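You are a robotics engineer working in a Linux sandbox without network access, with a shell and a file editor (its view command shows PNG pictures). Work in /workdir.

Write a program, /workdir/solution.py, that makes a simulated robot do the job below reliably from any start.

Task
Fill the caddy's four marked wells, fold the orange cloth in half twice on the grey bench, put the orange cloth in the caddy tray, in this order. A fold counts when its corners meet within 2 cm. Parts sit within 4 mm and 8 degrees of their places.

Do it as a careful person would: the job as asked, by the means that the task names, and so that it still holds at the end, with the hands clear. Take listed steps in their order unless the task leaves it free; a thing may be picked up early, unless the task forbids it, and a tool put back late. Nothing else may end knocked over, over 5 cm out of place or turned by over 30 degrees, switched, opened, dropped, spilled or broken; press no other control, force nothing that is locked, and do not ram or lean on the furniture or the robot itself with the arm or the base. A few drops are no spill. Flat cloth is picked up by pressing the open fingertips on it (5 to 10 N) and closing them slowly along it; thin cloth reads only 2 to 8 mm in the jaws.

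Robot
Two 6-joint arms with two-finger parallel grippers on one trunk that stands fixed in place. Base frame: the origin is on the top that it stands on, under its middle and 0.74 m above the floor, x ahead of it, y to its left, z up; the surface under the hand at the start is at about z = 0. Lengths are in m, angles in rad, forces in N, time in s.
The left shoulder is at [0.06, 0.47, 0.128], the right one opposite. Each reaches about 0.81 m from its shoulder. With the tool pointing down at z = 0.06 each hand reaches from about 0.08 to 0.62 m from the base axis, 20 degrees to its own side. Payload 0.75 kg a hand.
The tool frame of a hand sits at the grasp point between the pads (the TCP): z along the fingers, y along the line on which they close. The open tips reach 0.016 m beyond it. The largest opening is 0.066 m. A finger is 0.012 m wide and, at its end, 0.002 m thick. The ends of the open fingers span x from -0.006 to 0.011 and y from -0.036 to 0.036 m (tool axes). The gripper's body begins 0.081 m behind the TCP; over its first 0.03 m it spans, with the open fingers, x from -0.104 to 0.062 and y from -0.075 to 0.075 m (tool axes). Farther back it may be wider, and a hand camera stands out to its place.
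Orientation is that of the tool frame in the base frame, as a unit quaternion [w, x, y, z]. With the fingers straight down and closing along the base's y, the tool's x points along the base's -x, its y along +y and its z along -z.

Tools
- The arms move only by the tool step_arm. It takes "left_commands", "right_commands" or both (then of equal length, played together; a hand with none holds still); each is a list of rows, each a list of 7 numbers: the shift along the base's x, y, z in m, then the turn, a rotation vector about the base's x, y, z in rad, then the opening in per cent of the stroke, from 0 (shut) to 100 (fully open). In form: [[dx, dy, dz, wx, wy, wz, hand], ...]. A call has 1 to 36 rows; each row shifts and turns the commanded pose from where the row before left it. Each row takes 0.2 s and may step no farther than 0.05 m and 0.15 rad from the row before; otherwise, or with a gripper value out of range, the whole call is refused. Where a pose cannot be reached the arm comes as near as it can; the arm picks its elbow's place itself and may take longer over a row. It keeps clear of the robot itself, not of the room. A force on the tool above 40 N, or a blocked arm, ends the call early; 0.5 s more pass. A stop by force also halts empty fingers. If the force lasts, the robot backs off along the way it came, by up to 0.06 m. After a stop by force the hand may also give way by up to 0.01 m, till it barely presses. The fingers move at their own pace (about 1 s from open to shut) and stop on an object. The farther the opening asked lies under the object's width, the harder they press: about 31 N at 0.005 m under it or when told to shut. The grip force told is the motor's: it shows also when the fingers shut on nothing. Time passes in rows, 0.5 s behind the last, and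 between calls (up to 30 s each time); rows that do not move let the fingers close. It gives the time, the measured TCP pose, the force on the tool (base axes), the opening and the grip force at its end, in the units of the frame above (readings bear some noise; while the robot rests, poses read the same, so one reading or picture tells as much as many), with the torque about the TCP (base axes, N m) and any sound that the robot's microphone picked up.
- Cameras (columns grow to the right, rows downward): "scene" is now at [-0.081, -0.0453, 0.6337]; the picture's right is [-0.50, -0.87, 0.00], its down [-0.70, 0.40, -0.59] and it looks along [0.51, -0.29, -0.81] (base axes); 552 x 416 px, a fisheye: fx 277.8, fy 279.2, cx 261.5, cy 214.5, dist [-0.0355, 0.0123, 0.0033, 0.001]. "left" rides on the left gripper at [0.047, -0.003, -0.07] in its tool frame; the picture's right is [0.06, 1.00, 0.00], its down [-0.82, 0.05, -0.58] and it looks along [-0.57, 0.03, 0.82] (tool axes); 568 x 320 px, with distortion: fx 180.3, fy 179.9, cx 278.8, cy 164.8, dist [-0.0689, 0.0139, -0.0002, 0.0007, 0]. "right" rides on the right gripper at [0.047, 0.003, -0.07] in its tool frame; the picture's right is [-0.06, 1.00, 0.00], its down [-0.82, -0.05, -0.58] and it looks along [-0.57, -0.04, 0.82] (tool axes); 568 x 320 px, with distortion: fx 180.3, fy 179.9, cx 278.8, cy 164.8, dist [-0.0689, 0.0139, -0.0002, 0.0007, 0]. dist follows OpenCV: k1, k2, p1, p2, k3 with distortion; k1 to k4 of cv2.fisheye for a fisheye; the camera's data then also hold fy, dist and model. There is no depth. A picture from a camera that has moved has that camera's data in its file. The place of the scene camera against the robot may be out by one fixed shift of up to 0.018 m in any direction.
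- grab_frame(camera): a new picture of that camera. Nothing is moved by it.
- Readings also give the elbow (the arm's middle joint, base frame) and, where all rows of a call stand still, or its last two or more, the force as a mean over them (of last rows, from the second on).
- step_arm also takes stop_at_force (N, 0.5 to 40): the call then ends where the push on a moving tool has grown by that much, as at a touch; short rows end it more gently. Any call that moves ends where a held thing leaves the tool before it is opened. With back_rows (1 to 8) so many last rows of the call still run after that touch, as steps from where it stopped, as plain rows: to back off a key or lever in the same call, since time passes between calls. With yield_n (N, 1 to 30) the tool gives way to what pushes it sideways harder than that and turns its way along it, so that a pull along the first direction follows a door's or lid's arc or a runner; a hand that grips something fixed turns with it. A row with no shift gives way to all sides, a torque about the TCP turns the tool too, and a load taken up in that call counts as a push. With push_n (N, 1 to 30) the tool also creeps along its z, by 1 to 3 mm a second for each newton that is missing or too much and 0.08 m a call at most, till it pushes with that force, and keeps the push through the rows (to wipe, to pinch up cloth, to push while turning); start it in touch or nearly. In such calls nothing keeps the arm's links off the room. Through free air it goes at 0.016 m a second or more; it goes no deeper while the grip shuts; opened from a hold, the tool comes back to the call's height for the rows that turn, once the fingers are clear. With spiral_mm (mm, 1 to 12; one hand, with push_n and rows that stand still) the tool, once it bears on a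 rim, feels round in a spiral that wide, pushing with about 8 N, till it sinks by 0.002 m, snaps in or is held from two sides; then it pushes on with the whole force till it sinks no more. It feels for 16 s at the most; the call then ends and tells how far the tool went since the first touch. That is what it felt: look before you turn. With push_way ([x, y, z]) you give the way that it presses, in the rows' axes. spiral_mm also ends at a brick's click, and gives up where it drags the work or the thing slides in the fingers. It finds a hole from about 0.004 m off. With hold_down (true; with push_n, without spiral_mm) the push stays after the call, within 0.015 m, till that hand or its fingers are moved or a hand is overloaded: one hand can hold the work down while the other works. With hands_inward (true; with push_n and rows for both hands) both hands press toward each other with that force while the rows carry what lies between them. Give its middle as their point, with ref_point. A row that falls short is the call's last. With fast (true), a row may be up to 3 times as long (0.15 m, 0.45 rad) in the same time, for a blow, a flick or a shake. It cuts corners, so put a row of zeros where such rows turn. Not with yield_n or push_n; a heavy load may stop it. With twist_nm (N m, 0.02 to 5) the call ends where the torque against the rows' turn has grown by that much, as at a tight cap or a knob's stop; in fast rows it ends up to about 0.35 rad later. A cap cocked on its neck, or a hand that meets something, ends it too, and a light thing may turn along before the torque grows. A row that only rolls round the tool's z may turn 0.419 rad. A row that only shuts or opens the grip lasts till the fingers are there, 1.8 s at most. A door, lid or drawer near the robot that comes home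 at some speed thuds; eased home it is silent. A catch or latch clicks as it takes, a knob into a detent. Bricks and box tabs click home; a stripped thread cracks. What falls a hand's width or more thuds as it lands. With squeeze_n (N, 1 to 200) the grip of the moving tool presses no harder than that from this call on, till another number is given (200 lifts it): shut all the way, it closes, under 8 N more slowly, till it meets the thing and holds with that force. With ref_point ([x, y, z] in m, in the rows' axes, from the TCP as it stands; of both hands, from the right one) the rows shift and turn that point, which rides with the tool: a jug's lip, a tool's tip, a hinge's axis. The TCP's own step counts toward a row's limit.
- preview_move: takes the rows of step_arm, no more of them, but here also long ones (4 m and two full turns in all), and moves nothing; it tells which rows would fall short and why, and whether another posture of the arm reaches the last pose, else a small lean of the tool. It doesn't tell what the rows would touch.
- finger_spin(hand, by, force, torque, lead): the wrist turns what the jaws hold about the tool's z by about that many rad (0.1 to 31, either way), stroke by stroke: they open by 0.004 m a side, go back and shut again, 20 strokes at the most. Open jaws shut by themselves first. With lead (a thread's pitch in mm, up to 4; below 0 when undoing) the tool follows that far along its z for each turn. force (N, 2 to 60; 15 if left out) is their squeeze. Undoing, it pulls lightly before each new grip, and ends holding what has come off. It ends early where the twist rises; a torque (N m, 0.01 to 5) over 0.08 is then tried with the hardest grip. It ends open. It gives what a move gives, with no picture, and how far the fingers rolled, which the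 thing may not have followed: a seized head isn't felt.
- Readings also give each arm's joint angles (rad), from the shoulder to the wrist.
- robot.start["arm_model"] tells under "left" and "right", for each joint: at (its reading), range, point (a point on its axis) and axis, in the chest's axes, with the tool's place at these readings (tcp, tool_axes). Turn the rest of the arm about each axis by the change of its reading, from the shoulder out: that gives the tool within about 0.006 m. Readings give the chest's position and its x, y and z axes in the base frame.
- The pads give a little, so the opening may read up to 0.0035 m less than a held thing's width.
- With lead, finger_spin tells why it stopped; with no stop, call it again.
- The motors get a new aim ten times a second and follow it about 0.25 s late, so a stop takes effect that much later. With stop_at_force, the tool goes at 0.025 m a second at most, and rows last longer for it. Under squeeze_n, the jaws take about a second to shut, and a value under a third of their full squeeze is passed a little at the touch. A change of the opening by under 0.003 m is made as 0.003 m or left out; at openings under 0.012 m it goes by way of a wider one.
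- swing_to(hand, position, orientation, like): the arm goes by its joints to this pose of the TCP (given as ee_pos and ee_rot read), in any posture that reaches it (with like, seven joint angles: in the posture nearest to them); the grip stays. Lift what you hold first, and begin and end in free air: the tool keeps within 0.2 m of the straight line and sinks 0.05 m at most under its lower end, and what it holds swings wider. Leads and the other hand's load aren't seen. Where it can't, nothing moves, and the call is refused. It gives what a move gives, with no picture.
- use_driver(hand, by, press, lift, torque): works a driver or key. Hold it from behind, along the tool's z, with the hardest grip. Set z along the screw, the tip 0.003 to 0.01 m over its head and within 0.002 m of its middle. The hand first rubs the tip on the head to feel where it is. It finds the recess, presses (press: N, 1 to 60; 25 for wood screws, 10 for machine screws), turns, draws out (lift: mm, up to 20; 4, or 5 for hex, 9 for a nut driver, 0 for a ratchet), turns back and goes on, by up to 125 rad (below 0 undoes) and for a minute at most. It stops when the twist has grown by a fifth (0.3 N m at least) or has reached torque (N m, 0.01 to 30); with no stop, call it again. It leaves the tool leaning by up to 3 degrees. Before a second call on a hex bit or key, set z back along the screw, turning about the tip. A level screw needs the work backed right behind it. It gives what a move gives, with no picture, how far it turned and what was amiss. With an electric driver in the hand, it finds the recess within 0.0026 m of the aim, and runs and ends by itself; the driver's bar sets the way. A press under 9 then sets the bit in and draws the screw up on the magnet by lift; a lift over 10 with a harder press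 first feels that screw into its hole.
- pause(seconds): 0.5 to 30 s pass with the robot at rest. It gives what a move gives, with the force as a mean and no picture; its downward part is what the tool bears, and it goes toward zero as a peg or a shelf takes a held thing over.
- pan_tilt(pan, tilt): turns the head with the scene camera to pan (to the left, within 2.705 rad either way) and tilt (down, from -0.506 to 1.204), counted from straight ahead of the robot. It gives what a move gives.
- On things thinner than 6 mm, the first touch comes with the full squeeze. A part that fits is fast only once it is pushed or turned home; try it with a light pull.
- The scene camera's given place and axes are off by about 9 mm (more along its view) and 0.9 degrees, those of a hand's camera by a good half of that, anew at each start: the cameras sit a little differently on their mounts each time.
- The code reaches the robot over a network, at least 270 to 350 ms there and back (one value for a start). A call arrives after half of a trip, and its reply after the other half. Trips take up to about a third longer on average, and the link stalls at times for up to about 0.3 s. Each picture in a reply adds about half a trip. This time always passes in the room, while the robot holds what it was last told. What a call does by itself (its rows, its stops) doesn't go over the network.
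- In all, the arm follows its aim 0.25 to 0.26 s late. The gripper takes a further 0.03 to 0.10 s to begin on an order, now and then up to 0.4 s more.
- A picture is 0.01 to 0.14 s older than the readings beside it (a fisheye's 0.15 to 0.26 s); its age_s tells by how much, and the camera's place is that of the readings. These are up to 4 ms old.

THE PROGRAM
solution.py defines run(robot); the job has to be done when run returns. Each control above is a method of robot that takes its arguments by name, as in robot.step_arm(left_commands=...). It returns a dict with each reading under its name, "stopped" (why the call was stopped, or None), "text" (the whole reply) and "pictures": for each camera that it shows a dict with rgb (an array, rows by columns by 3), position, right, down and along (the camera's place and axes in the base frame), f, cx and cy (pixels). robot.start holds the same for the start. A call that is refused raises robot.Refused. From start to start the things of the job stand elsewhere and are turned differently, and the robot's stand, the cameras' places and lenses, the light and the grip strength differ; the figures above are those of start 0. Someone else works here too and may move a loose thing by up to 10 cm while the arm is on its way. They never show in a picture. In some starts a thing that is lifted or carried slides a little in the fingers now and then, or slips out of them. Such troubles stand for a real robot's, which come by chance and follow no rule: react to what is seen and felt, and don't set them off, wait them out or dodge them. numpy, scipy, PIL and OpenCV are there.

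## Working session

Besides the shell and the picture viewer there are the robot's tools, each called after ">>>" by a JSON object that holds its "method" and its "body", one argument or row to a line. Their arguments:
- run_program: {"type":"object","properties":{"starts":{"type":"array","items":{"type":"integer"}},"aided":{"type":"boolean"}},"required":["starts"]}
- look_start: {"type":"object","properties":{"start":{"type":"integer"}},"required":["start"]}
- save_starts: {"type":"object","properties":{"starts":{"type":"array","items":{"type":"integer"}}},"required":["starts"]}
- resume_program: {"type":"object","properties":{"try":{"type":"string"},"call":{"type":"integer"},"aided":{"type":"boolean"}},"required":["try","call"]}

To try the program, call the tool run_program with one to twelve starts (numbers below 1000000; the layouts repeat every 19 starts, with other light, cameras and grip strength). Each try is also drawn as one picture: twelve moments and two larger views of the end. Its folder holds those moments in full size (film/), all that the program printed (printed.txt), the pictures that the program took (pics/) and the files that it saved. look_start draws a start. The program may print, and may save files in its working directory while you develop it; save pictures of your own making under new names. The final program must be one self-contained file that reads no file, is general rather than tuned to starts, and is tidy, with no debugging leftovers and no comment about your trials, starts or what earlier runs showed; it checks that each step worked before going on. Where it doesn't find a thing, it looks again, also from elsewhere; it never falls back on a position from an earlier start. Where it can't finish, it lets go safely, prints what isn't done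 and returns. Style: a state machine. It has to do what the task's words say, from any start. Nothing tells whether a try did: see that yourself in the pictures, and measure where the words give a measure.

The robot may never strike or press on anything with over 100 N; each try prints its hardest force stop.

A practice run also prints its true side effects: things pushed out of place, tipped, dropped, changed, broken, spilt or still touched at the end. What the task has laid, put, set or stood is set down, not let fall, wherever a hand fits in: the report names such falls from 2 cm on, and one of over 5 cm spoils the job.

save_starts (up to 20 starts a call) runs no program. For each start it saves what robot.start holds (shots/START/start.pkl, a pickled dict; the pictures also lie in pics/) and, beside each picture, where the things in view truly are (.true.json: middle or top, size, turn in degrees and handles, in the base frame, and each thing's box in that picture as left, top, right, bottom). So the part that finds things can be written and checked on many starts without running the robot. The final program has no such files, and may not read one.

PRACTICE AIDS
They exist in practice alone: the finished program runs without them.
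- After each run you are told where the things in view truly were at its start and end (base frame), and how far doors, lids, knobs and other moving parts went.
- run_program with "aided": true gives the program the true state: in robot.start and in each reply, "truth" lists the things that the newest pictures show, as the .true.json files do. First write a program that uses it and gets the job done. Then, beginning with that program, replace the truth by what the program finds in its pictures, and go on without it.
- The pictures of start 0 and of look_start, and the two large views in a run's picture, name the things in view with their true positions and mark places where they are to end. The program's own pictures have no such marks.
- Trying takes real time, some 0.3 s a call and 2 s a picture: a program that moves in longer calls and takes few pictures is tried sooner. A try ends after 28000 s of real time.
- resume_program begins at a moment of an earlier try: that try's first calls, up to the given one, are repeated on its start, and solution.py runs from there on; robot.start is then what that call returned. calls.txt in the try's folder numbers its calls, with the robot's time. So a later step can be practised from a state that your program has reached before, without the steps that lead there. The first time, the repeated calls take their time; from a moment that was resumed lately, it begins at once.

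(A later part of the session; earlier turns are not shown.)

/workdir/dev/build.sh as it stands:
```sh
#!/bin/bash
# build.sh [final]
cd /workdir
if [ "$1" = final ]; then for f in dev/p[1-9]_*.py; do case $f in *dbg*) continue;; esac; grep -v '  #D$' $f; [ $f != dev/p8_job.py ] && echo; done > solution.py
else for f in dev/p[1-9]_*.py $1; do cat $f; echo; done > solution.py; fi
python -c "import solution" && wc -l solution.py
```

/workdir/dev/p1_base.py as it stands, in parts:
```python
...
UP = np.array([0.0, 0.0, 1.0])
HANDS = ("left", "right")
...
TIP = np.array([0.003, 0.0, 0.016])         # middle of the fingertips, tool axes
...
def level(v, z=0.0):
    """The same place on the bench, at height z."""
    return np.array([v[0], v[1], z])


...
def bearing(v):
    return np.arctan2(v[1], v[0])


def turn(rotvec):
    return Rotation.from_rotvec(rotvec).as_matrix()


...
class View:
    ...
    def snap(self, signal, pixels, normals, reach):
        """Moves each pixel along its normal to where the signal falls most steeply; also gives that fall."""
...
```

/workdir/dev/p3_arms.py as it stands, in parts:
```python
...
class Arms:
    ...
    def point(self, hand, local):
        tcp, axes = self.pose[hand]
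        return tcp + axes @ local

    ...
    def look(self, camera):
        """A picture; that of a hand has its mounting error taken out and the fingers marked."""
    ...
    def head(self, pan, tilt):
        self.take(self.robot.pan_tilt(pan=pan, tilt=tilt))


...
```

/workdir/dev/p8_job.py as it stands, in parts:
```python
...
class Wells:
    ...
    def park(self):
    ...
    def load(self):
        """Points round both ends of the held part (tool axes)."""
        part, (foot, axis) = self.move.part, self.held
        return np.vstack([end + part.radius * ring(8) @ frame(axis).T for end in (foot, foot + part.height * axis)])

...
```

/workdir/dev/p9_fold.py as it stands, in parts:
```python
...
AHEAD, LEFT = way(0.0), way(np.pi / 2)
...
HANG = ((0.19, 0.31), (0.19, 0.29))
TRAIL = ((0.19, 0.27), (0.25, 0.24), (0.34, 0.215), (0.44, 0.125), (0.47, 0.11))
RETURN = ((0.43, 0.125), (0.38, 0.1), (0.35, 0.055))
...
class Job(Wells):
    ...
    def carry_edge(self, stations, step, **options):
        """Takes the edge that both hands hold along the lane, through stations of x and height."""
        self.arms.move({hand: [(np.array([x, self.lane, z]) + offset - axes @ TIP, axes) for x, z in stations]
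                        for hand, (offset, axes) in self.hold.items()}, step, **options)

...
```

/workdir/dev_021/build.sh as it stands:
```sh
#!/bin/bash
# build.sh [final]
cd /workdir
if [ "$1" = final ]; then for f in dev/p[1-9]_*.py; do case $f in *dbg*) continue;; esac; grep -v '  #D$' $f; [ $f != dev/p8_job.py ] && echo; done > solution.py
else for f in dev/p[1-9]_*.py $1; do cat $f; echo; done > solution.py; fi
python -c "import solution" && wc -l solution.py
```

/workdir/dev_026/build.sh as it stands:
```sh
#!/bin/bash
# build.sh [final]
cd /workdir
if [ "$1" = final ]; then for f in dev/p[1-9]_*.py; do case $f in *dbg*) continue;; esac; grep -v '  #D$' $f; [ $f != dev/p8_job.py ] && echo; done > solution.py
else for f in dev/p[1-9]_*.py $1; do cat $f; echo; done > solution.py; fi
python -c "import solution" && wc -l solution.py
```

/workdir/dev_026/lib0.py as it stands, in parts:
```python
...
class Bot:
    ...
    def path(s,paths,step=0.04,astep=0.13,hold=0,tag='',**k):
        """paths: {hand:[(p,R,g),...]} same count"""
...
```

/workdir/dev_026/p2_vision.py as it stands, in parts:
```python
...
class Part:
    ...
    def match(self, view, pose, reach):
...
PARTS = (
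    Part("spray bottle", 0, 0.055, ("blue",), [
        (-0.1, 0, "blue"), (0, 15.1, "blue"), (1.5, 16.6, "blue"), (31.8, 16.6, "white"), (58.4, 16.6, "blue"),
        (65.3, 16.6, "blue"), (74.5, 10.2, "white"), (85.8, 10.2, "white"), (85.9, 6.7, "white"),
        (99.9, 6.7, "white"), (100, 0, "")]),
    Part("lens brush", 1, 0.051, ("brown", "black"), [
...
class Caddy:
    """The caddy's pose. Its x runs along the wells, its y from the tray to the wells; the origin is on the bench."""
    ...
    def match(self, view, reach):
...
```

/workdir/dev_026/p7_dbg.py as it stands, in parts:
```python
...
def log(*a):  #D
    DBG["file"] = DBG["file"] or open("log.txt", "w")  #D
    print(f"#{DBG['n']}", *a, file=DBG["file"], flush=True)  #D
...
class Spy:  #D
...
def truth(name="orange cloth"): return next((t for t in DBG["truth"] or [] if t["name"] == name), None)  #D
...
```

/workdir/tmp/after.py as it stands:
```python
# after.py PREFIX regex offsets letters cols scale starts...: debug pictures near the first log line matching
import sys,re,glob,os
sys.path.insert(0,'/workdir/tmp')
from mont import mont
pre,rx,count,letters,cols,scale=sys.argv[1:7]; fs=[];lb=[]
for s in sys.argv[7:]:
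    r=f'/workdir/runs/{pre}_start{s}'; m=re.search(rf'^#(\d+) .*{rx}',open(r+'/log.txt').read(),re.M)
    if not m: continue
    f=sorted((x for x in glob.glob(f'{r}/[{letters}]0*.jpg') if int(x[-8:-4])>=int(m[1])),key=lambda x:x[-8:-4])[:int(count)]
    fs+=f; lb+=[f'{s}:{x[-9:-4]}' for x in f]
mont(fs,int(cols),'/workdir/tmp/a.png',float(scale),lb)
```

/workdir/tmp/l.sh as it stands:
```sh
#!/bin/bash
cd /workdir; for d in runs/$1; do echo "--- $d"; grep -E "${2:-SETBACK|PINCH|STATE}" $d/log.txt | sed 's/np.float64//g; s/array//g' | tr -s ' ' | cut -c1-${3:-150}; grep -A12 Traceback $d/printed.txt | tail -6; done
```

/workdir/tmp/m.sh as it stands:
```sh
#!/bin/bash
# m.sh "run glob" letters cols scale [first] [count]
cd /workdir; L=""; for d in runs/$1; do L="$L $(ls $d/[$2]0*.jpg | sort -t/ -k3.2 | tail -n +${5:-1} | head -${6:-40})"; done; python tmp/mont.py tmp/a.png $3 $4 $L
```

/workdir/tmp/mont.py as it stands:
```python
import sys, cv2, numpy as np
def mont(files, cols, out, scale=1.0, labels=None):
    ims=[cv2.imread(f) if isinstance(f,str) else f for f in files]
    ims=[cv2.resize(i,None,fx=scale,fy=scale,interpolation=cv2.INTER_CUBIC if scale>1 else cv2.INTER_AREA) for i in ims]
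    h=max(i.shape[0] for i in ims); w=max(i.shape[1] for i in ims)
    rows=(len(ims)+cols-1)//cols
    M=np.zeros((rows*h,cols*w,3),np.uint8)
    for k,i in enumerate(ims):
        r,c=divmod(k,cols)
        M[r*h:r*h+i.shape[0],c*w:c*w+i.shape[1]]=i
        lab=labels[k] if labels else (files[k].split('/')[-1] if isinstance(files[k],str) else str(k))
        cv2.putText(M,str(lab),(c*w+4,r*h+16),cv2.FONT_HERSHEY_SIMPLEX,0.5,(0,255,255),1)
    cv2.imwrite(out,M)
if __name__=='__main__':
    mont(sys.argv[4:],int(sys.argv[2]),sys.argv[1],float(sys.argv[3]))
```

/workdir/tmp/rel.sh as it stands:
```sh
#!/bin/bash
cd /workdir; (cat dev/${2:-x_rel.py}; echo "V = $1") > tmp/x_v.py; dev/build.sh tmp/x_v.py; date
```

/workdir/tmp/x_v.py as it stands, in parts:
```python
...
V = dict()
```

View /workdir/tmp/a.png

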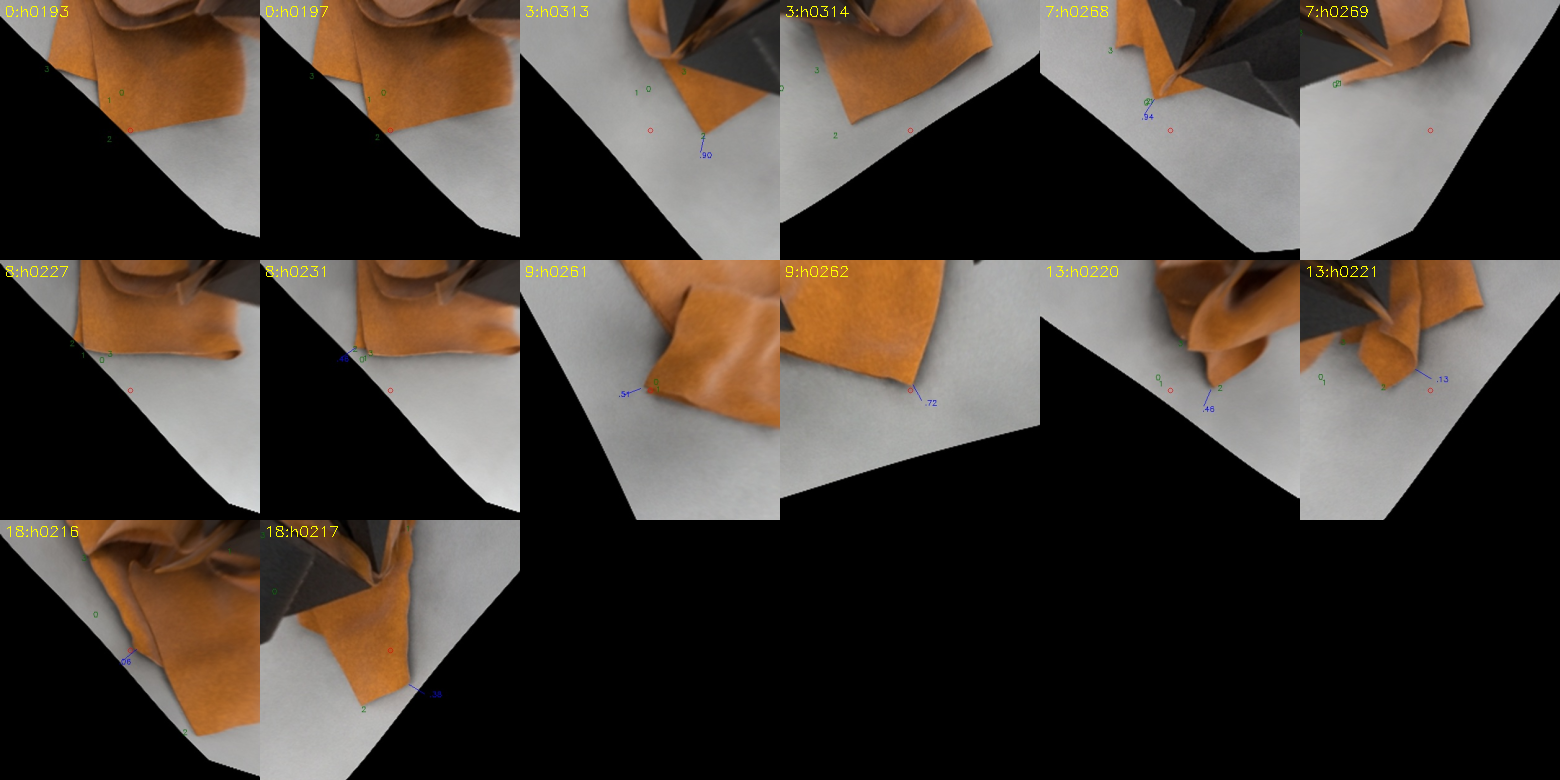

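```bash
cd /workdir; cat > tmp/raw.py <<'EOF'
# raw.py PREFIX cols scale start:n ... raw pictures by the log's call number
import sys,glob,pickle,os
sys.path.insert(0,'/workdir/tmp')
from mont import mont
pre,cols,scale=sys.argv[1:4]; fs=[];lb=[]
for a in sys.argv[4:]:
    s,ns=a.split(':'); r=f'/workdir/runs/{pre}_start{s}'; f=open(r+'/data.pkl','rb'); grabs=[]
    try:
        while 1:
            d=pickle.load(f)
            if d['name']=='grab_frame': grabs.append(d['n'])
    except EOFError: pass
    pics=sorted(glob.glob(r+'/pics/*.png'),key=lambda x:int(os.path.basename(x).split('_')[0]))[-len(grabs):]
    for n in ns.split(','):
        i=min(range(len(grabs)),key=lambda i:abs(grabs[i]-int(n))); fs.append(pics[i]); lb.append(f'{s}:{grabs[i]}')
mont(fs,int(cols),'/workdir/tmp/a.png',float(scale),lb)
EOF
python tmp/raw.py 031 3 0.95 0:189,193,209 3:309,313,314 7:264,268,269 8:223,227,236
```

```text
(no output)
```

View /workdir/tmp/a.png

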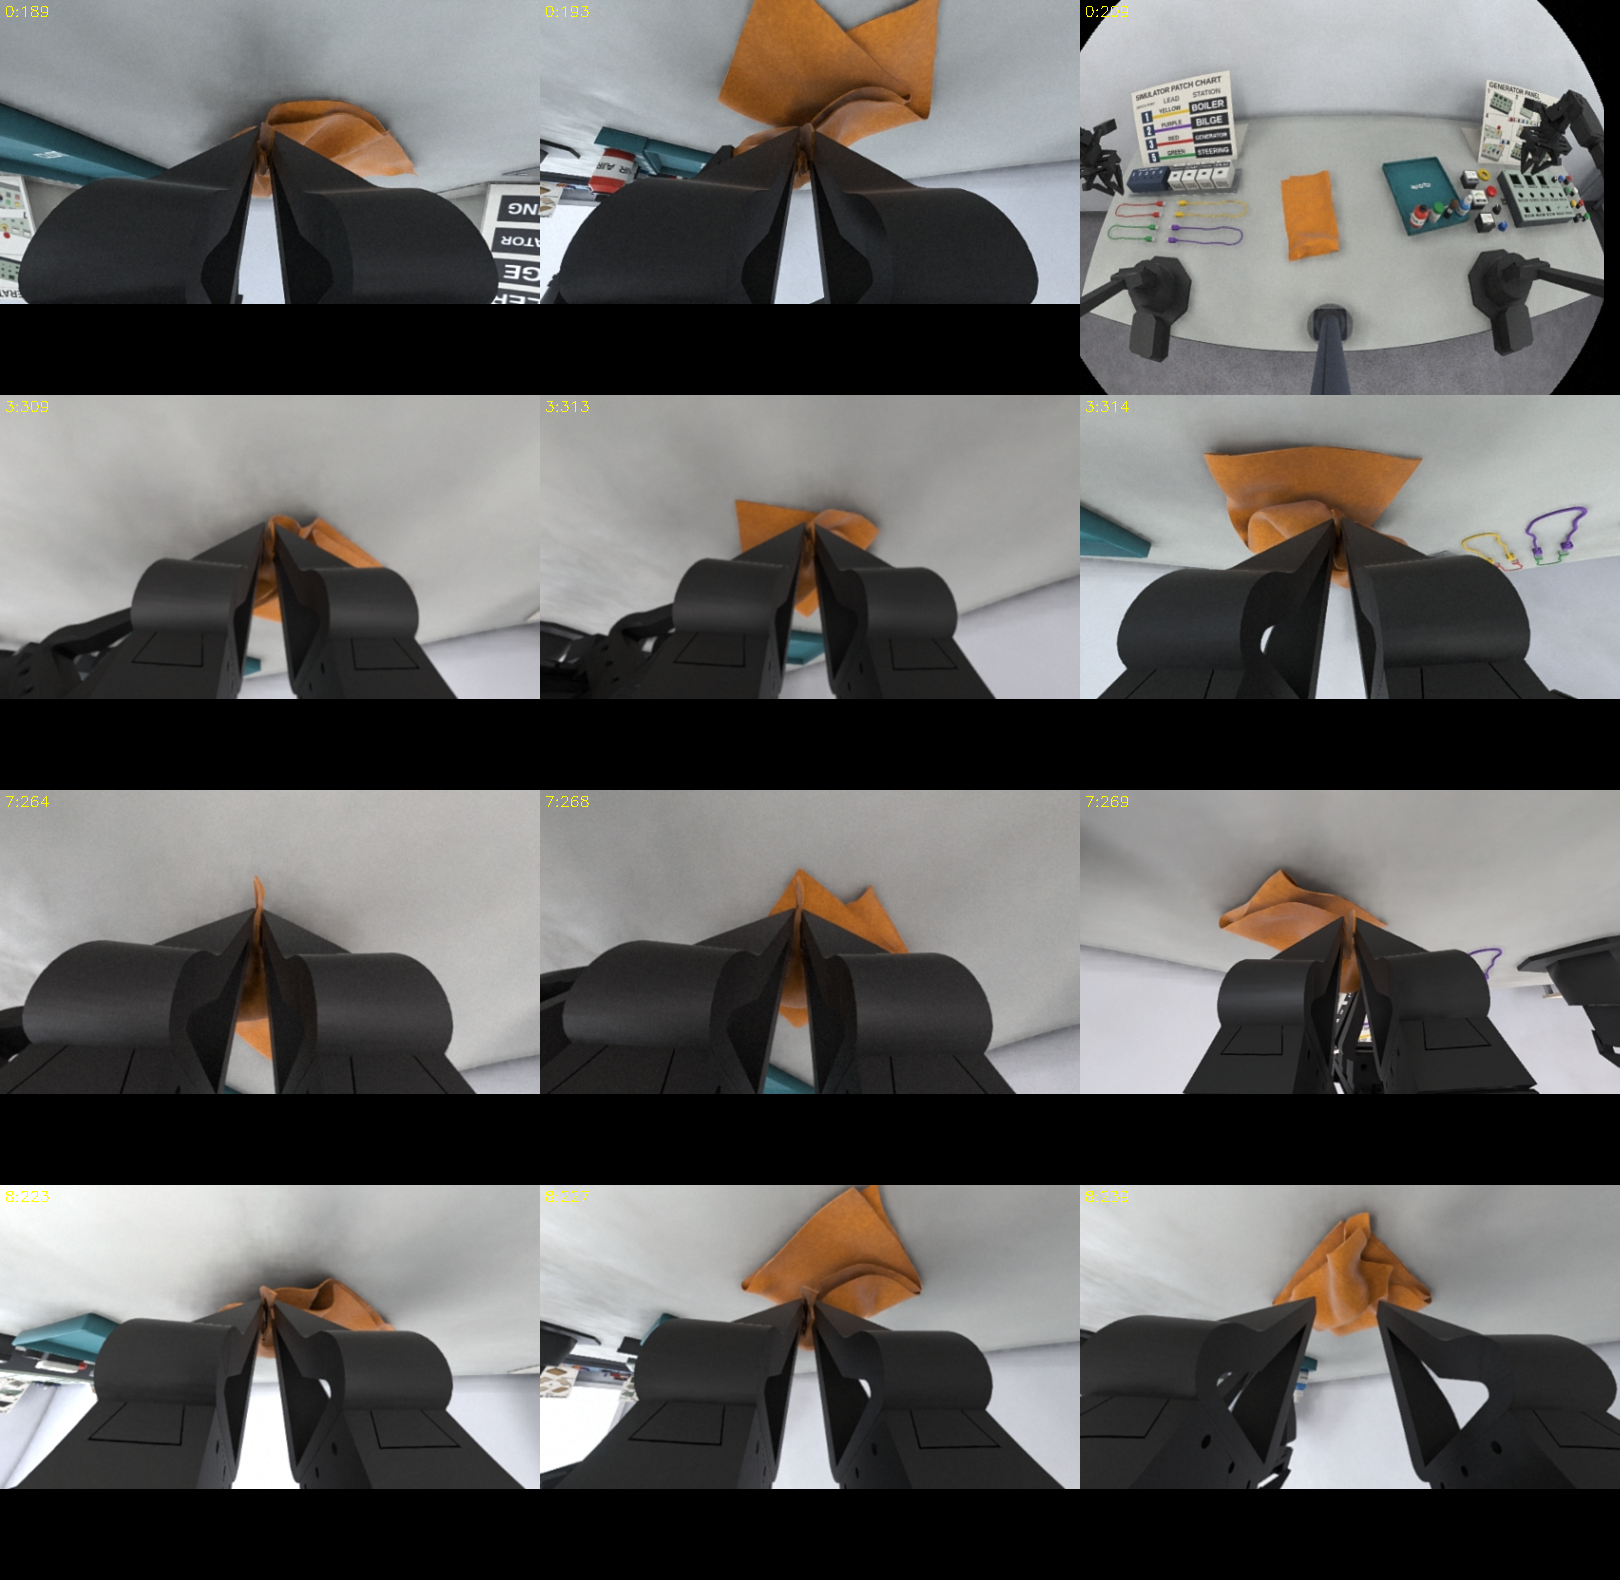

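```bash
cd /workdir; ls dev_026 dev_021; sed -n '/def lift_cloth/,/def carry_cloth/p' dev_026/p9_fold.py | grep -v "#D" | head -120; grep -n "FOLD" runs/0{1,2}*/log.txt | sed 's/runs.//; s/.log.txt:[0-9]*//' | cut -c1-150 | head -70
```

```text
dev_021:
build.sh
e1.py
e2.py
lib0.py
p1_base.py
p2_vision.py
p3_arms.py
p4_parts.py
p5_cloth.py
p7_dbg.py
p8_job.py
p9_fold.py
x_drop.py
x_fold.py
x_pinch.py

dev_026:
build.sh
e1.py
e2.py
lib0.py
p1_base.py
p2_vision.py
p3_arms.py
p4_parts.py
p5_cloth.py
p7_dbg.py
p8_job.py
p9_fold.py
x_cr.py
x_drop.py
x_fold.py
x_pinch.py
x_rel.py
x_res.py
021_start0:#259 T FOLD1 0.5 0.018 [ 262 -122    6] [243 153   4] [242 156   2] [ 254 -120    1]
021_start0:#284 T FOLD2 0.22 0.042 [ 257 -112    2] [ 256 -109   19] [292 -34  16] [ 255 -109    1]
021_start18:#233 T FOLD1 0.5 0.019 [234 -89  19] [ 243 -102    1] [255 170   9] [270 169   3]
021_start18:#258 T FOLD2 0.26 0.034 [236 -75  14] [245 -85   1] [232  60   1] [298 -60   6]
023_start5:#35 T FOLD1 0.5 0.039 [493 174  39] [329 -20  20] [325 -21   3] [486 194  17] meet [17, 30]
023_start5:#77 T FOLD2 0.24 0.054 [428 169  54] [425 192  11] [423 178   1] [395 152  14] meet [17, 40, 48, 50, 53, 54]
```

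```bash
cd /workdir; grep -n "    def " dev_026/p9_fold.py | tr '\n' ' '; sed -n '/def flip/,/def carry_cloth/p' dev_026/p9_fold.py | grep -v "#D" | head -70; grep -n " T \|meet" runs/01[0-9]*/log.txt runs/00*/log.txt 2>/dev/null | sed 's/runs.//; s/.log.txt:[0-9]*//' | cut -c1-140 | awk -F: '{c[$1]++} END {for (k in c) printf "%s:%d ", k, c[k]}'
```

```text
11:    def __init__(self, robot): 22:    def see_cloth(self): 32:    def find_lane(self): 43:    def see_corner(self, hand, corner, reach): 53:    def sight(self, plans): 79:    def tilt(self, hand, point, axes): 86:    def pinch(self, plans): 105:    def check_hold(self, hands): 109:    def let_go(self, hands): 113:    def slide(self, hand, poses, force): 126:    def survey_cloth(self): 138:    def judge_open(self): 148:    def judge_strip(self): 155:    def judge_square(self): 163:    def face(self, edge, state): 171:    def check_fold(self): 177:    def drag_cloth(self): 198:    def turn_cloth(self): 224:    def spread_cloth(self): 229:        def through(stations): 242:    def fold_cloth(self): 268:    def vary(self, hand, axes): 271:    def carry_cloth(self): 295:    def free_cloth(self): 299:    def run(self, state=None): 
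```

```bash
cd /workdir; ls runs/023_start5/*.jpg | xargs -n1 basename | tr '\n' ' '; grep -E " T |PINCH" runs/023_start5/log.txt | cut -c1-140; tmp/m.sh 023_start5 wv 4 0.7
```

```text
h0009.jpg h0010.jpg h0012.jpg h0013.jpg h0016.jpg h0017.jpg h0019.jpg h0020.jpg h0051.jpg h0052.jpg h0054.jpg h0055.jpg h0058.jpg h0059.jpg h0061.jpg h0062.jpg h0084.jpg h0086.jpg s0007.jpg s0038.jpg s0040.jpg s0049.jpg s0080.jpg s0082.jpg s0112.jpg v0093.jpg v0096.jpg v0099.jpg v0102.jpg w0030.jpg w0031.jpg w0034.jpg w0035.jpg w0072.jpg w0073.jpg w0076.jpg w0077.jpg w0094.jpg w0097.jpg w0100.jpg w0103.jpg w0106.jpg #7 T survey 0.97 0.021 [250 349  10] [105 118   4] [329 -31   8] [465 196  21] meet []
#20 T before 0.97 0.021 [250 349  10] [105 118   4] [329 -31   8] [465 196  21] meet []
#25 PINCH left 0.0023 11.9 0.7 (0, array([-8, 12,  6]))
#25 PINCH right 0.0014 10.4 0.9 (1, array([-14,   1,  -5]))
#29 T down 0.45 0.024 [454 202  12] [321 -21  10] [324 -30   1] [479 195  12] meet [13, 25]
#35 T FOLD1 0.5 0.039 [493 174  39] [329 -20  20] [325 -21   3] [486 194  17] meet [17, 30]
#38 T survey 0.5 0.039 [493 174  39] [329 -20  20] [325 -21   3] [486 194  17] meet [17, 30]
#40 T survey 0.5 0.039 [493 174  39] [329 -20  20] [325 -21   3] [486 194  17] meet [17, 30]
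#49 T survey 0.49 0.035 [186 191  35] [432 178  20] [435 176   3] [166 165  17] meet [17, 37]
#62 T before 0.49 0.035 [186 191  35] [432 178  20] [435 176   3] [166 165  17] meet [17, 37]
#67 PINCH left 0.0032 32.6 0.1 (3, array([ -9,  -2, -12]))
#67 PINCH right 0.0026 5.5 0.7 (3, array([-2, 99, -4]))
#71 T down 0.22 0.045 [412 177  45] [429 193   1] [427 178   1] [407 161   6] meet [15, 26, 39, 42, 46, 49]
#77 T FOLD2 0.24 0.054 [428 169  54] [425 192  11] [423 178   1] [395 152  14] meet [17, 40, 48, 50, 53, 54]
#80 T survey 0.24 0.054 [428 169  54] [425 192  11] [423 178   1] [395 152  14] meet [17, 40, 48, 50, 53, 54]
#82 T survey 0.24 0.054 [428 169  54] [425 192  11] [423 178   1] [395 152  14] meet [17, 40, 48, 50, 53, 54]
#91 PINCH right 0.0032 32.7 0.1 (3, array([86, 84, 10]))
#94 T carry 0.22 0.078 [479  60   5] [454  -6  11] [470  -6   1] [507  37  30] meet [18, 44, 63, 66]
#97 T carry 0.24 0.069 [588  -7   4] [523 -48   8] [534 -60   1] [583 -44  28] meet [17, 44, 58, 63]
#100 T carry 0.23 0.058 [555 -71   5] [ 492 -110    1] [ 514 -132    6] [535 -94  17] meet [31, 32, 44, 48]
#103 T carry 0.23 0.063 [545 -82   5] [ 482 -121    1] [ 499 -152    1] [ 522 -103   11] meet [31, 35, 44, 55]
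#112 T survey 0.24 0.061 [545 -82   5] [ 482 -121    2] [ 498 -151    1] [ 521 -102   11] meet [31, 34, 44, 55]
```

View /workdir/tmp/a.png

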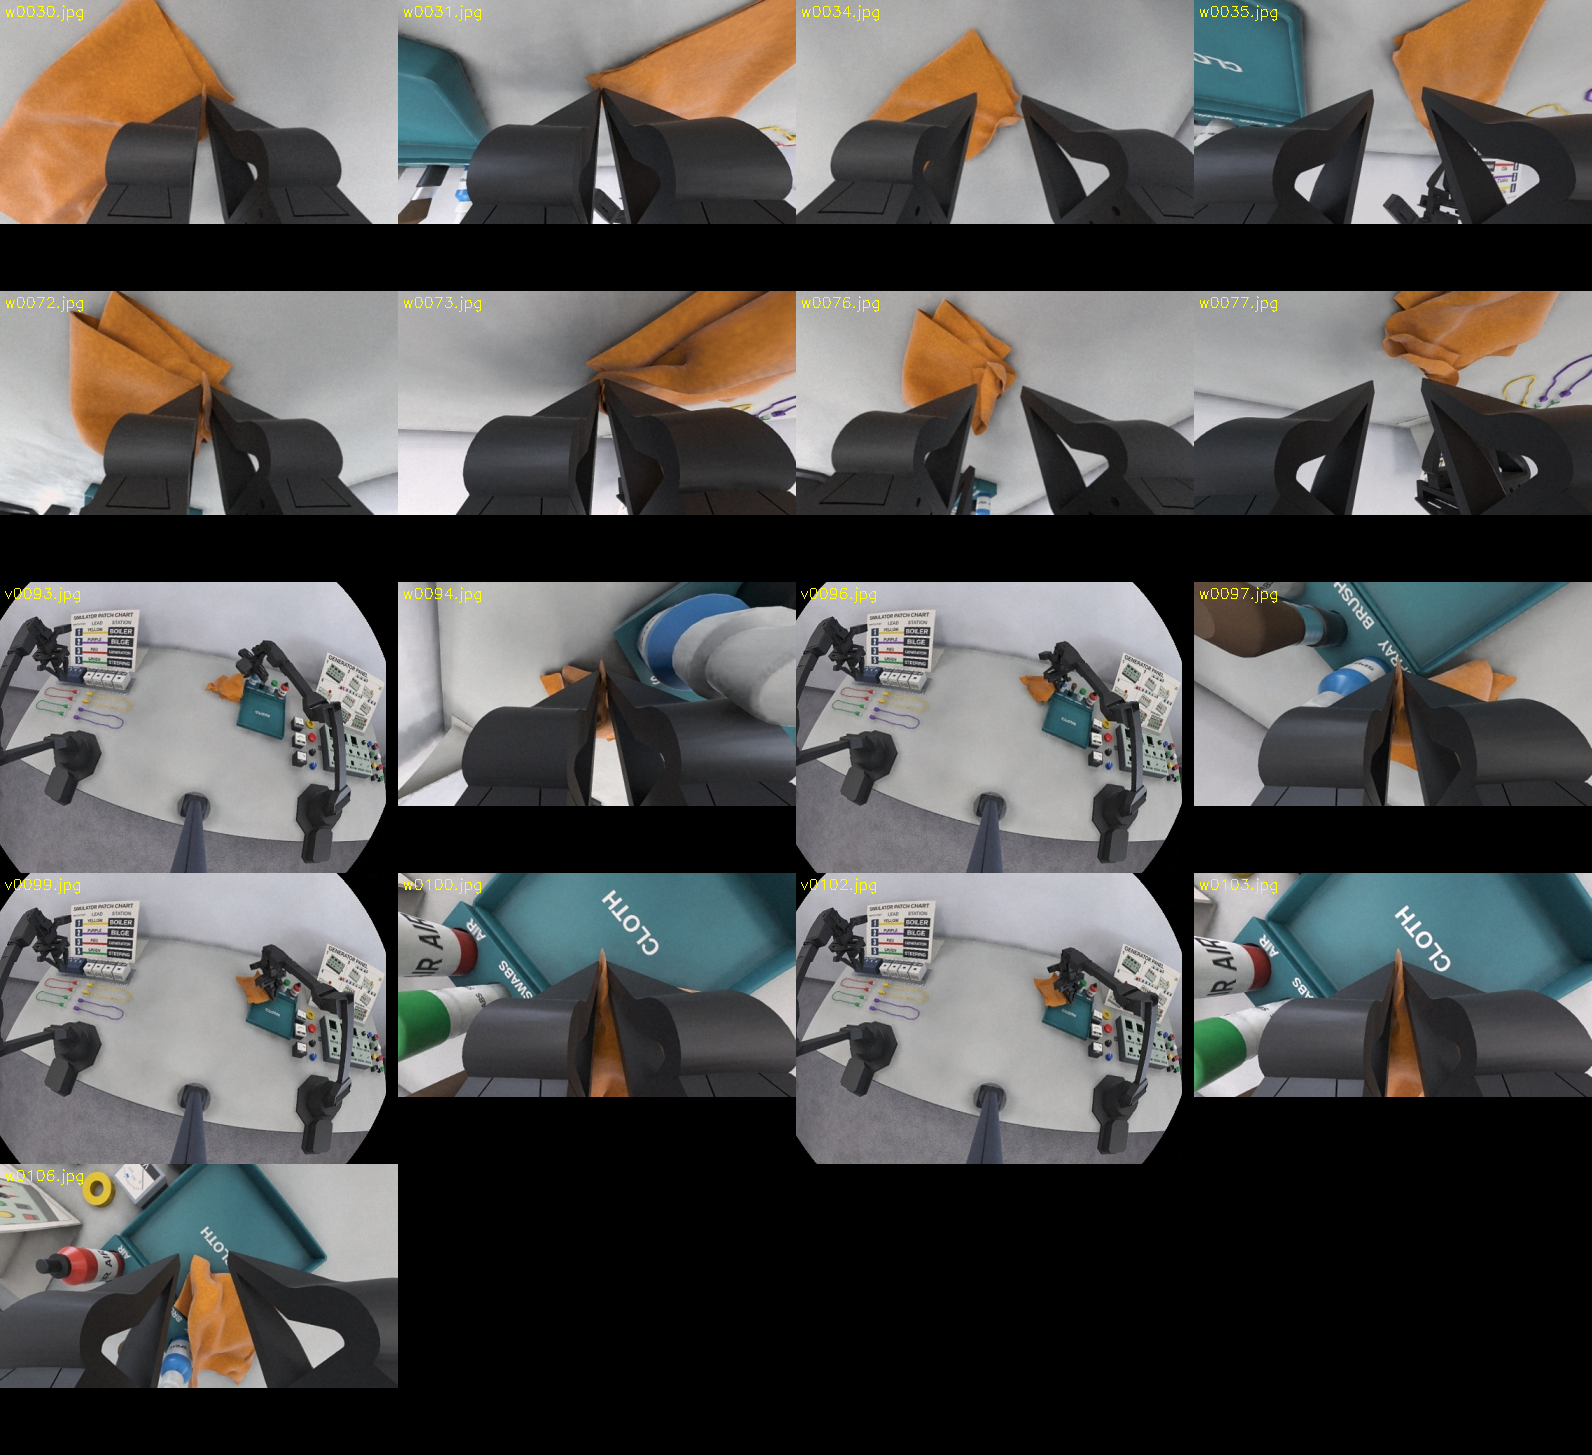

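```bash
cd /workdir; cat > tmp/off.py <<'EOF'
import sys,re,glob,numpy as np
pre=sys.argv[1]
for d in sorted(glob.glob(f'/workdir/runs/{pre}_start*')):
    L=open(d+'/log.txt').read(); i=L.find('T FOLD1')
    if i<0: continue
    out=[];low=None
    for l in L[i:].split('\n'):
        m=re.match(r'#(\d+) T (\w+) \S+ \S+ (\[.*\]) meet',l)
        if ' PINCH ' in l: out.append('\n    span '+l.split()[2])
        if not m: continue
        c=np.array([[float(v) for v in x.split()] for x in re.findall(r'\[([^]]*)\]',m[3])])
        if m[2]=='hang':
            o=np.argsort(c[:,2]); low=sorted(o[:2]); hi=sorted(o[2:]); out.append(f'top{(c[hi[1]]-c[hi[0]]).astype(int)} H{(c[low[1]]-c[low[0]]).astype(int)}')
        if m[2] in('short',) and low: out.append(f'L{(c[low[1]]-c[low[0]]).astype(int)}@{int(c[low[0]][0])}')
        if m[2] in('survey',) and low: out.append(f'S{(c[low[1]]-c[low[0]]).astype(int)}'); low=None
    print(d.split('/')[-1],re.sub(r'(?<=\S) +',' ',' '.join(out)).replace('[ ','['))
EOF
python tmp/off.py 031; grep -E " T |PINCH" runs/021_start0/log.txt | sed -n '/FOLD1/,/FOLD2/p' | cut -c1-120;  grep -E " T |PINCH" runs/021_start18/log.txt | sed -n '/FOLD1/,/FOLD2/p' | cut -c1-120
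```

```text
031_start0 
    span 92 top[-7 12 -15] H[3 6 20] L[59 53 0]@306 top[-6 12 -15] H[4 -1 19] L[52 56 0]@305 top[-6 13 -15] H[3 0 19] L[52 51 0]@307 S[-15 28 -4] 
    span 58 top[-2 6 -10] H[-18 10 22] L[28 -15 11]@379 top[-2 7 -10] H[-2 5 20] L[30 -16 10]@359 top[-2 7 -10] H[1 7 21] L[30 -13 8]@356 S[-16 1 2] 
    span 75 top[-5 6 -16] H[8 14 38] L[54 33 2]@344 top[-5 6 -17] H[20 21 36] L[58 37 1]@340 top[-5 6 -17] H[16 16 33] L[49 32 1]@342 S[49 32 1]
031_start13 
    span 79 top[-3 5 -18] H[35 14 17] L[38 33 4]@318 top[-5 0 -19] H[45 24 14] L[36 31 2]@319 top[-5 -1 -19] H[43 22 14] L[44 31 2]@317 S[-13 -100 0] 
    span 146 top[-13 170 -11] H[-12 59 -161] L[-23 67 -17]@415 top[-8 157 -16] H[-14 37 -156] L[-13 29 -10]@387 top[-5 164 -12] H[-1 33 -157] L[-10 27 -6]@387 S[79 2 0] 
    span 91 top[-39 103 39] H[4 12 -149] L[5 -20 -7]@417 top[-36 95 42] H[-7 17 -149] L[-16 -8 -12]@421 top[-36 95 34] H[-6 5 -151] L[-19 -9 -11]@419
031_start18 
    span 76 top[14 -106 -106] H[-14 79 76] L[148 86 0]@243 S[-63 17 -1]
031_start3 
    span 104 top[-4 10 -12] H[2 1 21] L[55 16 1]@304 top[-4 10 -11] H[8 -6 21] L[47 8 0]@306 top[-3 10 -11] H[18 -11 21] L[45 5 0]@308 S[-4 -20 -3] 
    span 92 top[-9 3 -29] H[1 -13 11] L[25 -27 -3]@419 top[-9 3 -30] H[19 -25 11] L[36 -34 -3]@413 top[-7 3 -31] H[6 -11 12] L[27 -24 -3]@411 S[-8 -21 0] 
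    span 96 top[-12 17 -18] H[28 -31 17] L[89 -23 0]@317 top[-11 16 -18] H[42 -35 17] L[97 -24 0]@315 top[-11 17 -18] H[39 -30 16] L[99 -26 0]@315 S[-4 -25 -2] 
    span 105
031_start7 
    span 64 top[2 -3 -6] H[-1 7 18] L[43 32 2]@334 top[2 -4 -7] H[-3 12 22] L[39 28 2]@329 top[1 -5 -7] H[-3 8 20] L[38 33 2]@326 S[39 32 2]
031_start8 
    span 94 top[5 -7 7] H[13 17 0] L[10 9 -9]@341 top[5 -8 7] H[16 0 -1] L[8 9 -10]@338 S[9 8 -5]
031_start9 
    span 68 top[-4 4 -14] H[3 -4 10] S[26 2 0] 
    span 54 top[-3 -4 -2] H[19 -9 14] L[47 2 -6]@320 top[-2 -3 -6] H[25 -19 16] L[47 -4 -7]@323 top[-1 -2 -7] H[26 -16 16] L[48 -11 -8]@327 S[31 36 11] 
    span 73
#259 T FOLD1 0.5 0.018 [ 262 -122    6] [243 153   4] [242 156   2] [ 254 -120    1]
#266 T touch 0.5 0.018 [ 262 -122    6] [243 152   4] [243 155   2] [ 254 -120    1]
#267 T closed 0.47 0.018 [ 264 -112    4] [260 162   4] [262 165   3] [ 255 -110    1]
#269 EDGEPINCH left 0 0.0031 5.8
#269 T lifted 0.46 0.035 [ 266 -111    3] [262 159   8] [256 166   4] [ 256 -109    1]
#271 T top2 0.29 0.131 [ 265 -111    3] [279  47  92] [321  80  93] [ 256 -109    1]
#274 T short2 0.23 0.074 [ 265 -111    4] [273 -43  47] [316 -15  22] [ 256 -109    1]
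#277 T down2 0.21 0.041 [ 261 -113    4] [273 -90  36] [307 -37  14] [ 256 -109    1]
#284 T FOLD2 0.22 0.042 [ 257 -112    2] [ 256 -109   19] [292 -34  16] [ 255 -109    1]
#233 T FOLD1 0.5 0.019 [234 -89  19] [ 243 -102    1] [255 170   9] [270 169   3]
#240 T touch 0.49 0.018 [231 -91  13] [ 243 -102    1] [256 171  11] [268 168   3]
#241 T closed 0.45 0.024 [234 -75  13] [246 -86   1] [270 173  12] [296 170   4]
#243 EDGEPINCH left 0 0.0029 4.1
#243 T lifted 0.46 0.037 [235 -74  13] [246 -84   1] [249 162  12] [297 161   3]
#245 T top2 0.34 0.129 [235 -73  14] [246 -84   1] [228 129   2] [304  45  85]
#248 T short2 0.29 0.07 [235 -74  14] [246 -84   1] [214  73   1] [308 -37  24]
#251 T down2 0.26 0.034 [235 -74  14] [245 -85   1] [226  62   1] [302 -63   4]
#258 T FOLD2 0.26 0.034 [236 -75  14] [245 -85   1] [232  60   1] [298 -60   6]
```

```bash
cd /workdir; for a in 7:251 9:227 13:203 18:197 8:210; do s=${a%:*}; n=${a#*:}; grep "^#$n == STATE lift" runs/031_start$s/log.txt; python - <<EOF
import pickle
f=open('runs/031_start$s/data.pkl','rb')
while 1:
    d=pickle.load(f)
    if d['n']==$n: print($s,d['name'],d['r']['t']); break
EOF
done; sed -n 248,253p runs/031_start7/calls.txt | cut -c1-150; grep -n "" runs/031_start7/calls.txt | sed -n '1,3p' | cut -c1-150; python tmp/after.py 031 "T FOLD1" 2 s 6 0.6 0 3 7 8 9 13 18
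```

```text
#251 == STATE lift_cloth 480.6 spray bottle
#227 == STATE lift_cloth 438.6 air duster
#203 == STATE lift_cloth 379.0 air duster
#197 == STATE lift_cloth 383.2 air duster
#210 == STATE lift_cloth 413.7 air duster
248 474.9 s step_arm
249 479.3 s step_arm
250 480.6 s pan_tilt
251 480.9 s grab_frame
252 485.6 s step_arm
253 486.0 s grab_frame
1:1 3.6 s step_arm
2:2 5.1 s pan_tilt
3:3 5.4 s grab_frameTraceback (most recent call last):
  File "<stdin>", line 5, in <module>
KeyError: 't'
Traceback (most recent call last):
  File "<stdin>", line 5, in <module>
KeyError: 't'
Traceback (most recent call last):
  File "<stdin>", line 5, in <module>
KeyError: 't'
Traceback (most recent call last):
  File "<stdin>", line 5, in <module>
KeyError: 't'
Traceback (most recent call last):
  File "<stdin>", line 5, in <module>
KeyError: 't'
```

View /workdir/tmp/a.png

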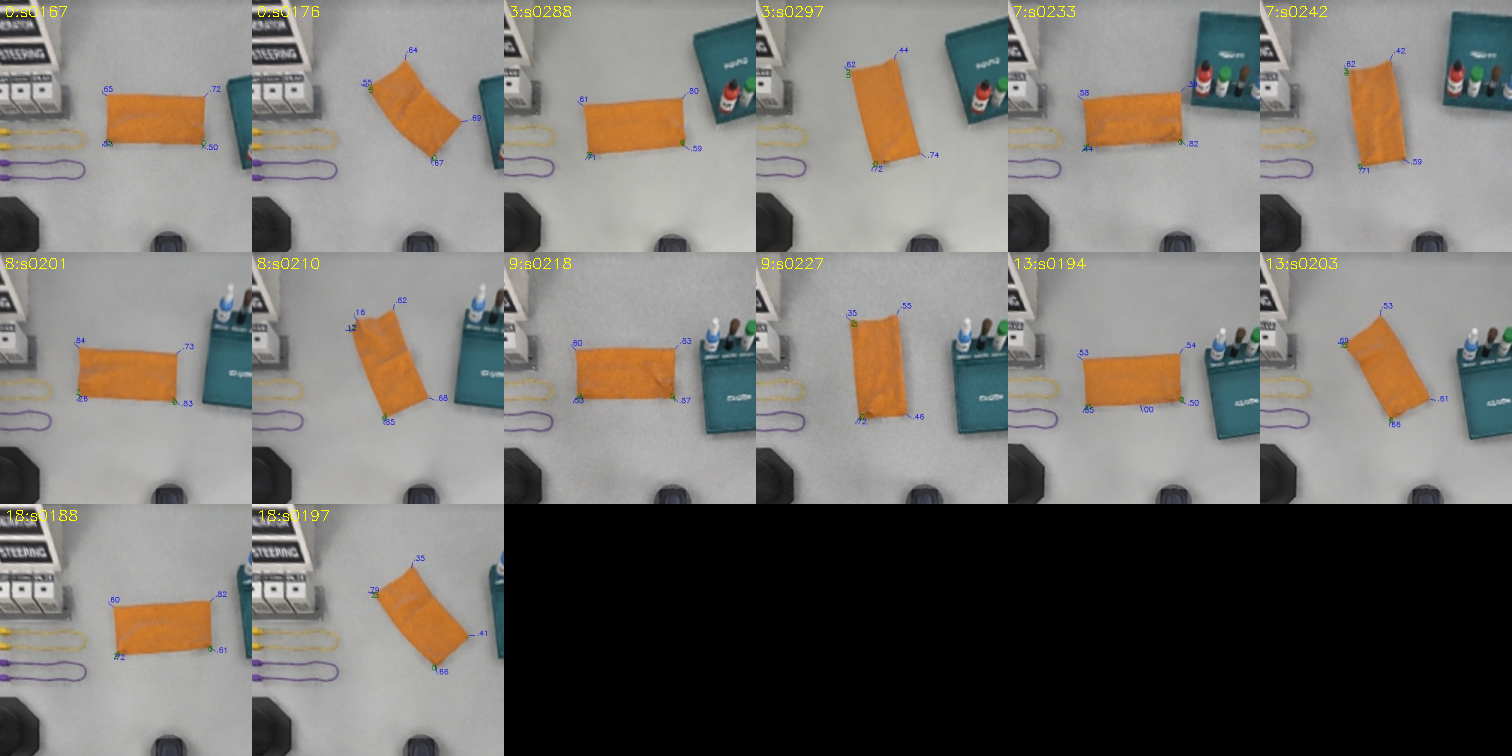

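```bash
cd /workdir; cat > dev/x_lay.py <<'EOF'
def OFF(tag):
    t = truth(); c = 1000 * np.array(t["own_corners"]); log("OFF", tag, "top", (c[1] - c[0]).round(), "low", (c[3] - c[2]).round(), c[2].round())
class X(Job):
    def begin(self):
        self.park(); self.arms.head(0.0, 1.0); self.arms.look("scene")
        c, t = np.array(truth("teal caddy")["centre"]), np.array(truth("caddy tray")["top"])
        self.caddy = Caddy(level(c), turn((bearing(c - t) - np.pi / 2) * UP)); self.seated = set(PARTS)
        self.creases = [-LEFT]; self.tries["cloth"] = 12; self.tries["setback"] = 5
        for k, v in V.get("set", {}).items(): setattr(self, k, v)
        return self.survey_cloth
    def lay_half(self):
        self.carry_edge(HANG, 0.035, rest=6); OFF("hang")
        base = dict(self.hold)
        for dspan, yaw, pitch, lay in V["var"]:
            self.hold = {hand: (base[hand][0] + side * dspan / 2 * LEFT, turn(pitch * LEFT) @ turn(side * yaw * UP) @ base[hand][1]) for hand, side in zip(HANDS, (1, -1))}
            self.carry_edge(HANG[1:], 0.02, rest=5); OFF(f"hang {dspan} {yaw} {pitch} span {1000 * np.linalg.norm(self.arms.point('left', TIP) - self.arms.point('right', TIP)):.0f}")
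            if lay:
                for st in TRAIL + RETURN:
                    self.carry_edge([st], 0.02); OFF(f"   {st}")
                snap(self.arms.look("scene"), "v")
                self.carry_edge(RETURN[::-1] + HANG, 0.03)
        snap(self.arms.look("scene"), "v")
        for h in HANDS: snap(self.arms.look(h), "w")
        return None
def run(robot):
    x = X(Spy(robot)); x.run(x.begin)
EOF
tmp/rel.sh "dict(var=[(0,0,0,1),(0.015,0,0,0),(0.03,0,0,1),(0.03,0.35,0,0),(0.03,-0.35,0,0),(0.03,0,0.5,0),(0.03,0,1.0,0),(0.03,0,0,0)])" x_lay.py
```

```text
1850 solution.py
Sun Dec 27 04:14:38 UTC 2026
```

>>> {"method": "resume_program", "body": {
  "try": "031_start7",
  "call": 251,
  "aided": true
}}

```text
start 7: the program ran to its end; ended at 555 s after 45 calls; force stops 1, the hardest at 40 N; side effects: kit cloth is still touched; picture: runs/032_start7/film.png
truly, at the start (base frame, m): teal caddy middle [0.529, -0.148, 0.014], turned 85.0 degrees; small spray bottle middle [0.457, 0.096, 0.05], turned 63.0 degrees; lens brush middle [0.273, -0.11, 0.048], turned 42.0 degrees; swab tube middle [0.235, -0.026, 0.04], turned -132.0 degrees; air duster can middle [0.123, -0.139, 0.05], turned 26.0 degrees; orange cloth middle [0.307, 0.12, 0.019], its own corners [[0.244, 0.206, 0.03], [0.286, 0.12, 0.001], [0.255, 0.084, 0.006], [0.375, 0.183, 0.001]], 26% lying open; grey bench top [0.341, -0.025, 0.0], turned -90.0 degrees; caddy tray top [0.557, -0.151, 0.004], turned 85.0 degrees; white panel meter middle [0.326, -0.36, 0.021], turned -90.0 degrees; black panel meter middle [0.246, -0.36, 0.021], turned -90.0 degrees; grey panel meter middle [0.406, -0.36, 0.021], turned -90.0 degrees; yellow patch lead middle [0.326, 0.434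, 0.003]; purple patch lead middle [0.238, 0.434, 0.003]; black pointer knob middle [0.298, -0.438, 0.01], turned -90.0 degrees; red mushroom head middle [0.364, -0.438, 0.013], turned -90.0 degrees; blue pointer knob middle [0.237, -0.438, 0.01], turned -90.0 degrees
truly, at the end (base frame, m): teal caddy middle [0.528, -0.149, 0.014], turned 84.0 degrees; small spray bottle middle [0.423, -0.214, 0.054], turned 43.0 degrees; lens brush middle [0.428, -0.163, 0.052], turned 48.0 degrees; swab tube middle [0.433, -0.117, 0.044], turned -123.0 degrees; air duster can middle [0.437, -0.067, 0.054], turned 7.0 degrees; orange cloth middle [0.352, 0.122, 0.106], its own corners [[0.316, 0.188, 0.199], [0.321, 0.19, 0.198], [0.306, 0.164, 0.001], [0.345, 0.18, 0.005]], 13% lying open; grey bench top [0.341, -0.025, 0.0], turned -90.0 degrees; caddy tray top [0.556, -0.151, 0.004], turned 84.0 degrees; yellow patch lead middle [0.326, 0.434, 0.003]; purple patch lead middle [0.238, 0.434, 0.003]; yellow network plug middle [0.347, 0.569, 0.007], turned 0.0 degrees; yellow network plug middle [0.305, 0.569, 0.007], turned 0.0 degrees; purple network plug middle [0.259, 0.569, 0.007], turned 0.0 degrees
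```

```bash
cd /workdir; tmp/l.sh '032_start7' "SETBACK|PINCH|OFF|HOLD|STOP" 140
```

```text
--- runs/032_start7
#19 PINCH 58 {'left': 0.025, 'right': 0.019}
#19 HOLD left 0.0029 14.6 (1, ([-9, 23, 8]))
#19 HOLD right 0.0038 32.7 (0, ([-4, 83, 19]))
#22 OFF hang top [ 5. 3. -1.] low [ 2. 5. 20.] [241. 196. 68.]
#23 OFF hang 0 0 0 span 63 top [ 4. 3. -1.] low [ 1. 6. 20.] [231. 191. 62.]
#24 OFF (0.19, 0.27) top [ 5. 3. -1.] low [ 1. 5. 20.] [231. 193. 39.]
#25 OFF (0.25, 0.24) top [ 5. 2. -1.] low [ 3. 6. 20.] [282. 196. 10.]
#26 OFF (0.34, 0.215) top [ 5. 2. -1.] low [36. 11. 0.] [312. 195. 1.]
#27 OFF (0.44, 0.125) top [ 4. 3. -1.] low [34. 29. 2.] [321. 184. 1.]
#28 OFF (0.47, 0.11) top [ 5. 2. -1.] low [39. 23. 2.] [336. 192. 1.]
#29 OFF (0.43, 0.125) top [ 5. 2. -2.] low [38. 24. 2.] [336. 191. 1.]
#30 OFF (0.38, 0.1) top [ 4. 2. -1.] low [38. 24. 2.] [336. 191. 1.]
#31 OFF (0.35, 0.055) top [ 5. 2. -1.] low [38. 24. 2.] [336. 191. 1.]
#34 OFF hang 0.015 0 0 span 65 top [ 5. 2. -1.] low [-20. 20. 22.] [222. 179. 59.]
#35 OFF hang 0.03 0 0 span 71 top [ 5. 2. -1.] low [-21. 22. 20.] [220. 171. 52.]
#36 OFF (0.19, 0.27) top [ 5. 2. -1.] low [-19. 22. 20.] [221. 171. 30.]
#37 OFF (0.25, 0.24) top [ 5. 2. -1.] low [-13. 29. 18.] [280. 150. 10.]
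#38 OFF (0.34, 0.215) top [ 5. 2. -1.] low [29. 23. 0.] [302. 161. 1.]
#39 OFF (0.44, 0.125) top [ 5. 2. -1.] low [30. 27. 1.] [307. 161. 1.]
#40 OFF (0.47, 0.11) top [ 5. 3. -1.] low [30. 39. 1.] [318. 153. 1.]
#41 OFF (0.43, 0.125) top [ 5. 2. -2.] low [30. 39. 2.] [318. 153. 1.]
#42 OFF (0.38, 0.1) top [ 5. 2. -1.] low [30. 39. 2.] [318. 153. 1.]
#43 OFF (0.35, 0.055) top [ 5. 3. -1.] low [30. 39. 2.] [318. 153. 1.]
#45 STOP stopped in row 11 (right hand): the force on the tool passed its limit at 40 N (the readings are from after the stop); the commande
#45 SETBACK stopped in row 11 (right hand): the force on the tool passed its limit at 40 N (the readings are from after the stop); the comma
```

```bash
cd /workdir; ls runs/032_start7/film; python - <<'EOF'
import cv2,glob
for f in sorted(glob.glob('/workdir/runs/032_start7/film/*')): print(f, cv2.imread(f).shape if cv2.imread(f) is not None else None)
EOF
```

```text
00_0s.png
01_25s.png
02_62s.png
03_86s.png
04_112s.png
05_140s.png
06_201s.png
07_252s.png
08_333s.png
09_412s.png
10_513s.png
11_555s.png
/workdir/runs/032_start7/film/00_0s.png (400, 640, 3)
/workdir/runs/032_start7/film/01_25s.png (400, 640, 3)
/workdir/runs/032_start7/film/02_62s.png (400, 640, 3)
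/workdir/runs/032_start7/film/03_86s.png (400, 640, 3)
/workdir/runs/032_start7/film/04_112s.png (400, 640, 3)
/workdir/runs/032_start7/film/05_140s.png (400, 640, 3)
/workdir/runs/032_start7/film/06_201s.png (400, 640, 3)
/workdir/runs/032_start7/film/07_252s.png (400, 640, 3)
/workdir/runs/032_start7/film/08_333s.png (400, 640, 3)
/workdir/runs/032_start7/film/09_412s.png (400, 640, 3)
/workdir/runs/032_start7/film/10_513s.png (400, 640, 3)
/workdir/runs/032_start7/film/11_555s.png (400, 640, 3)
```

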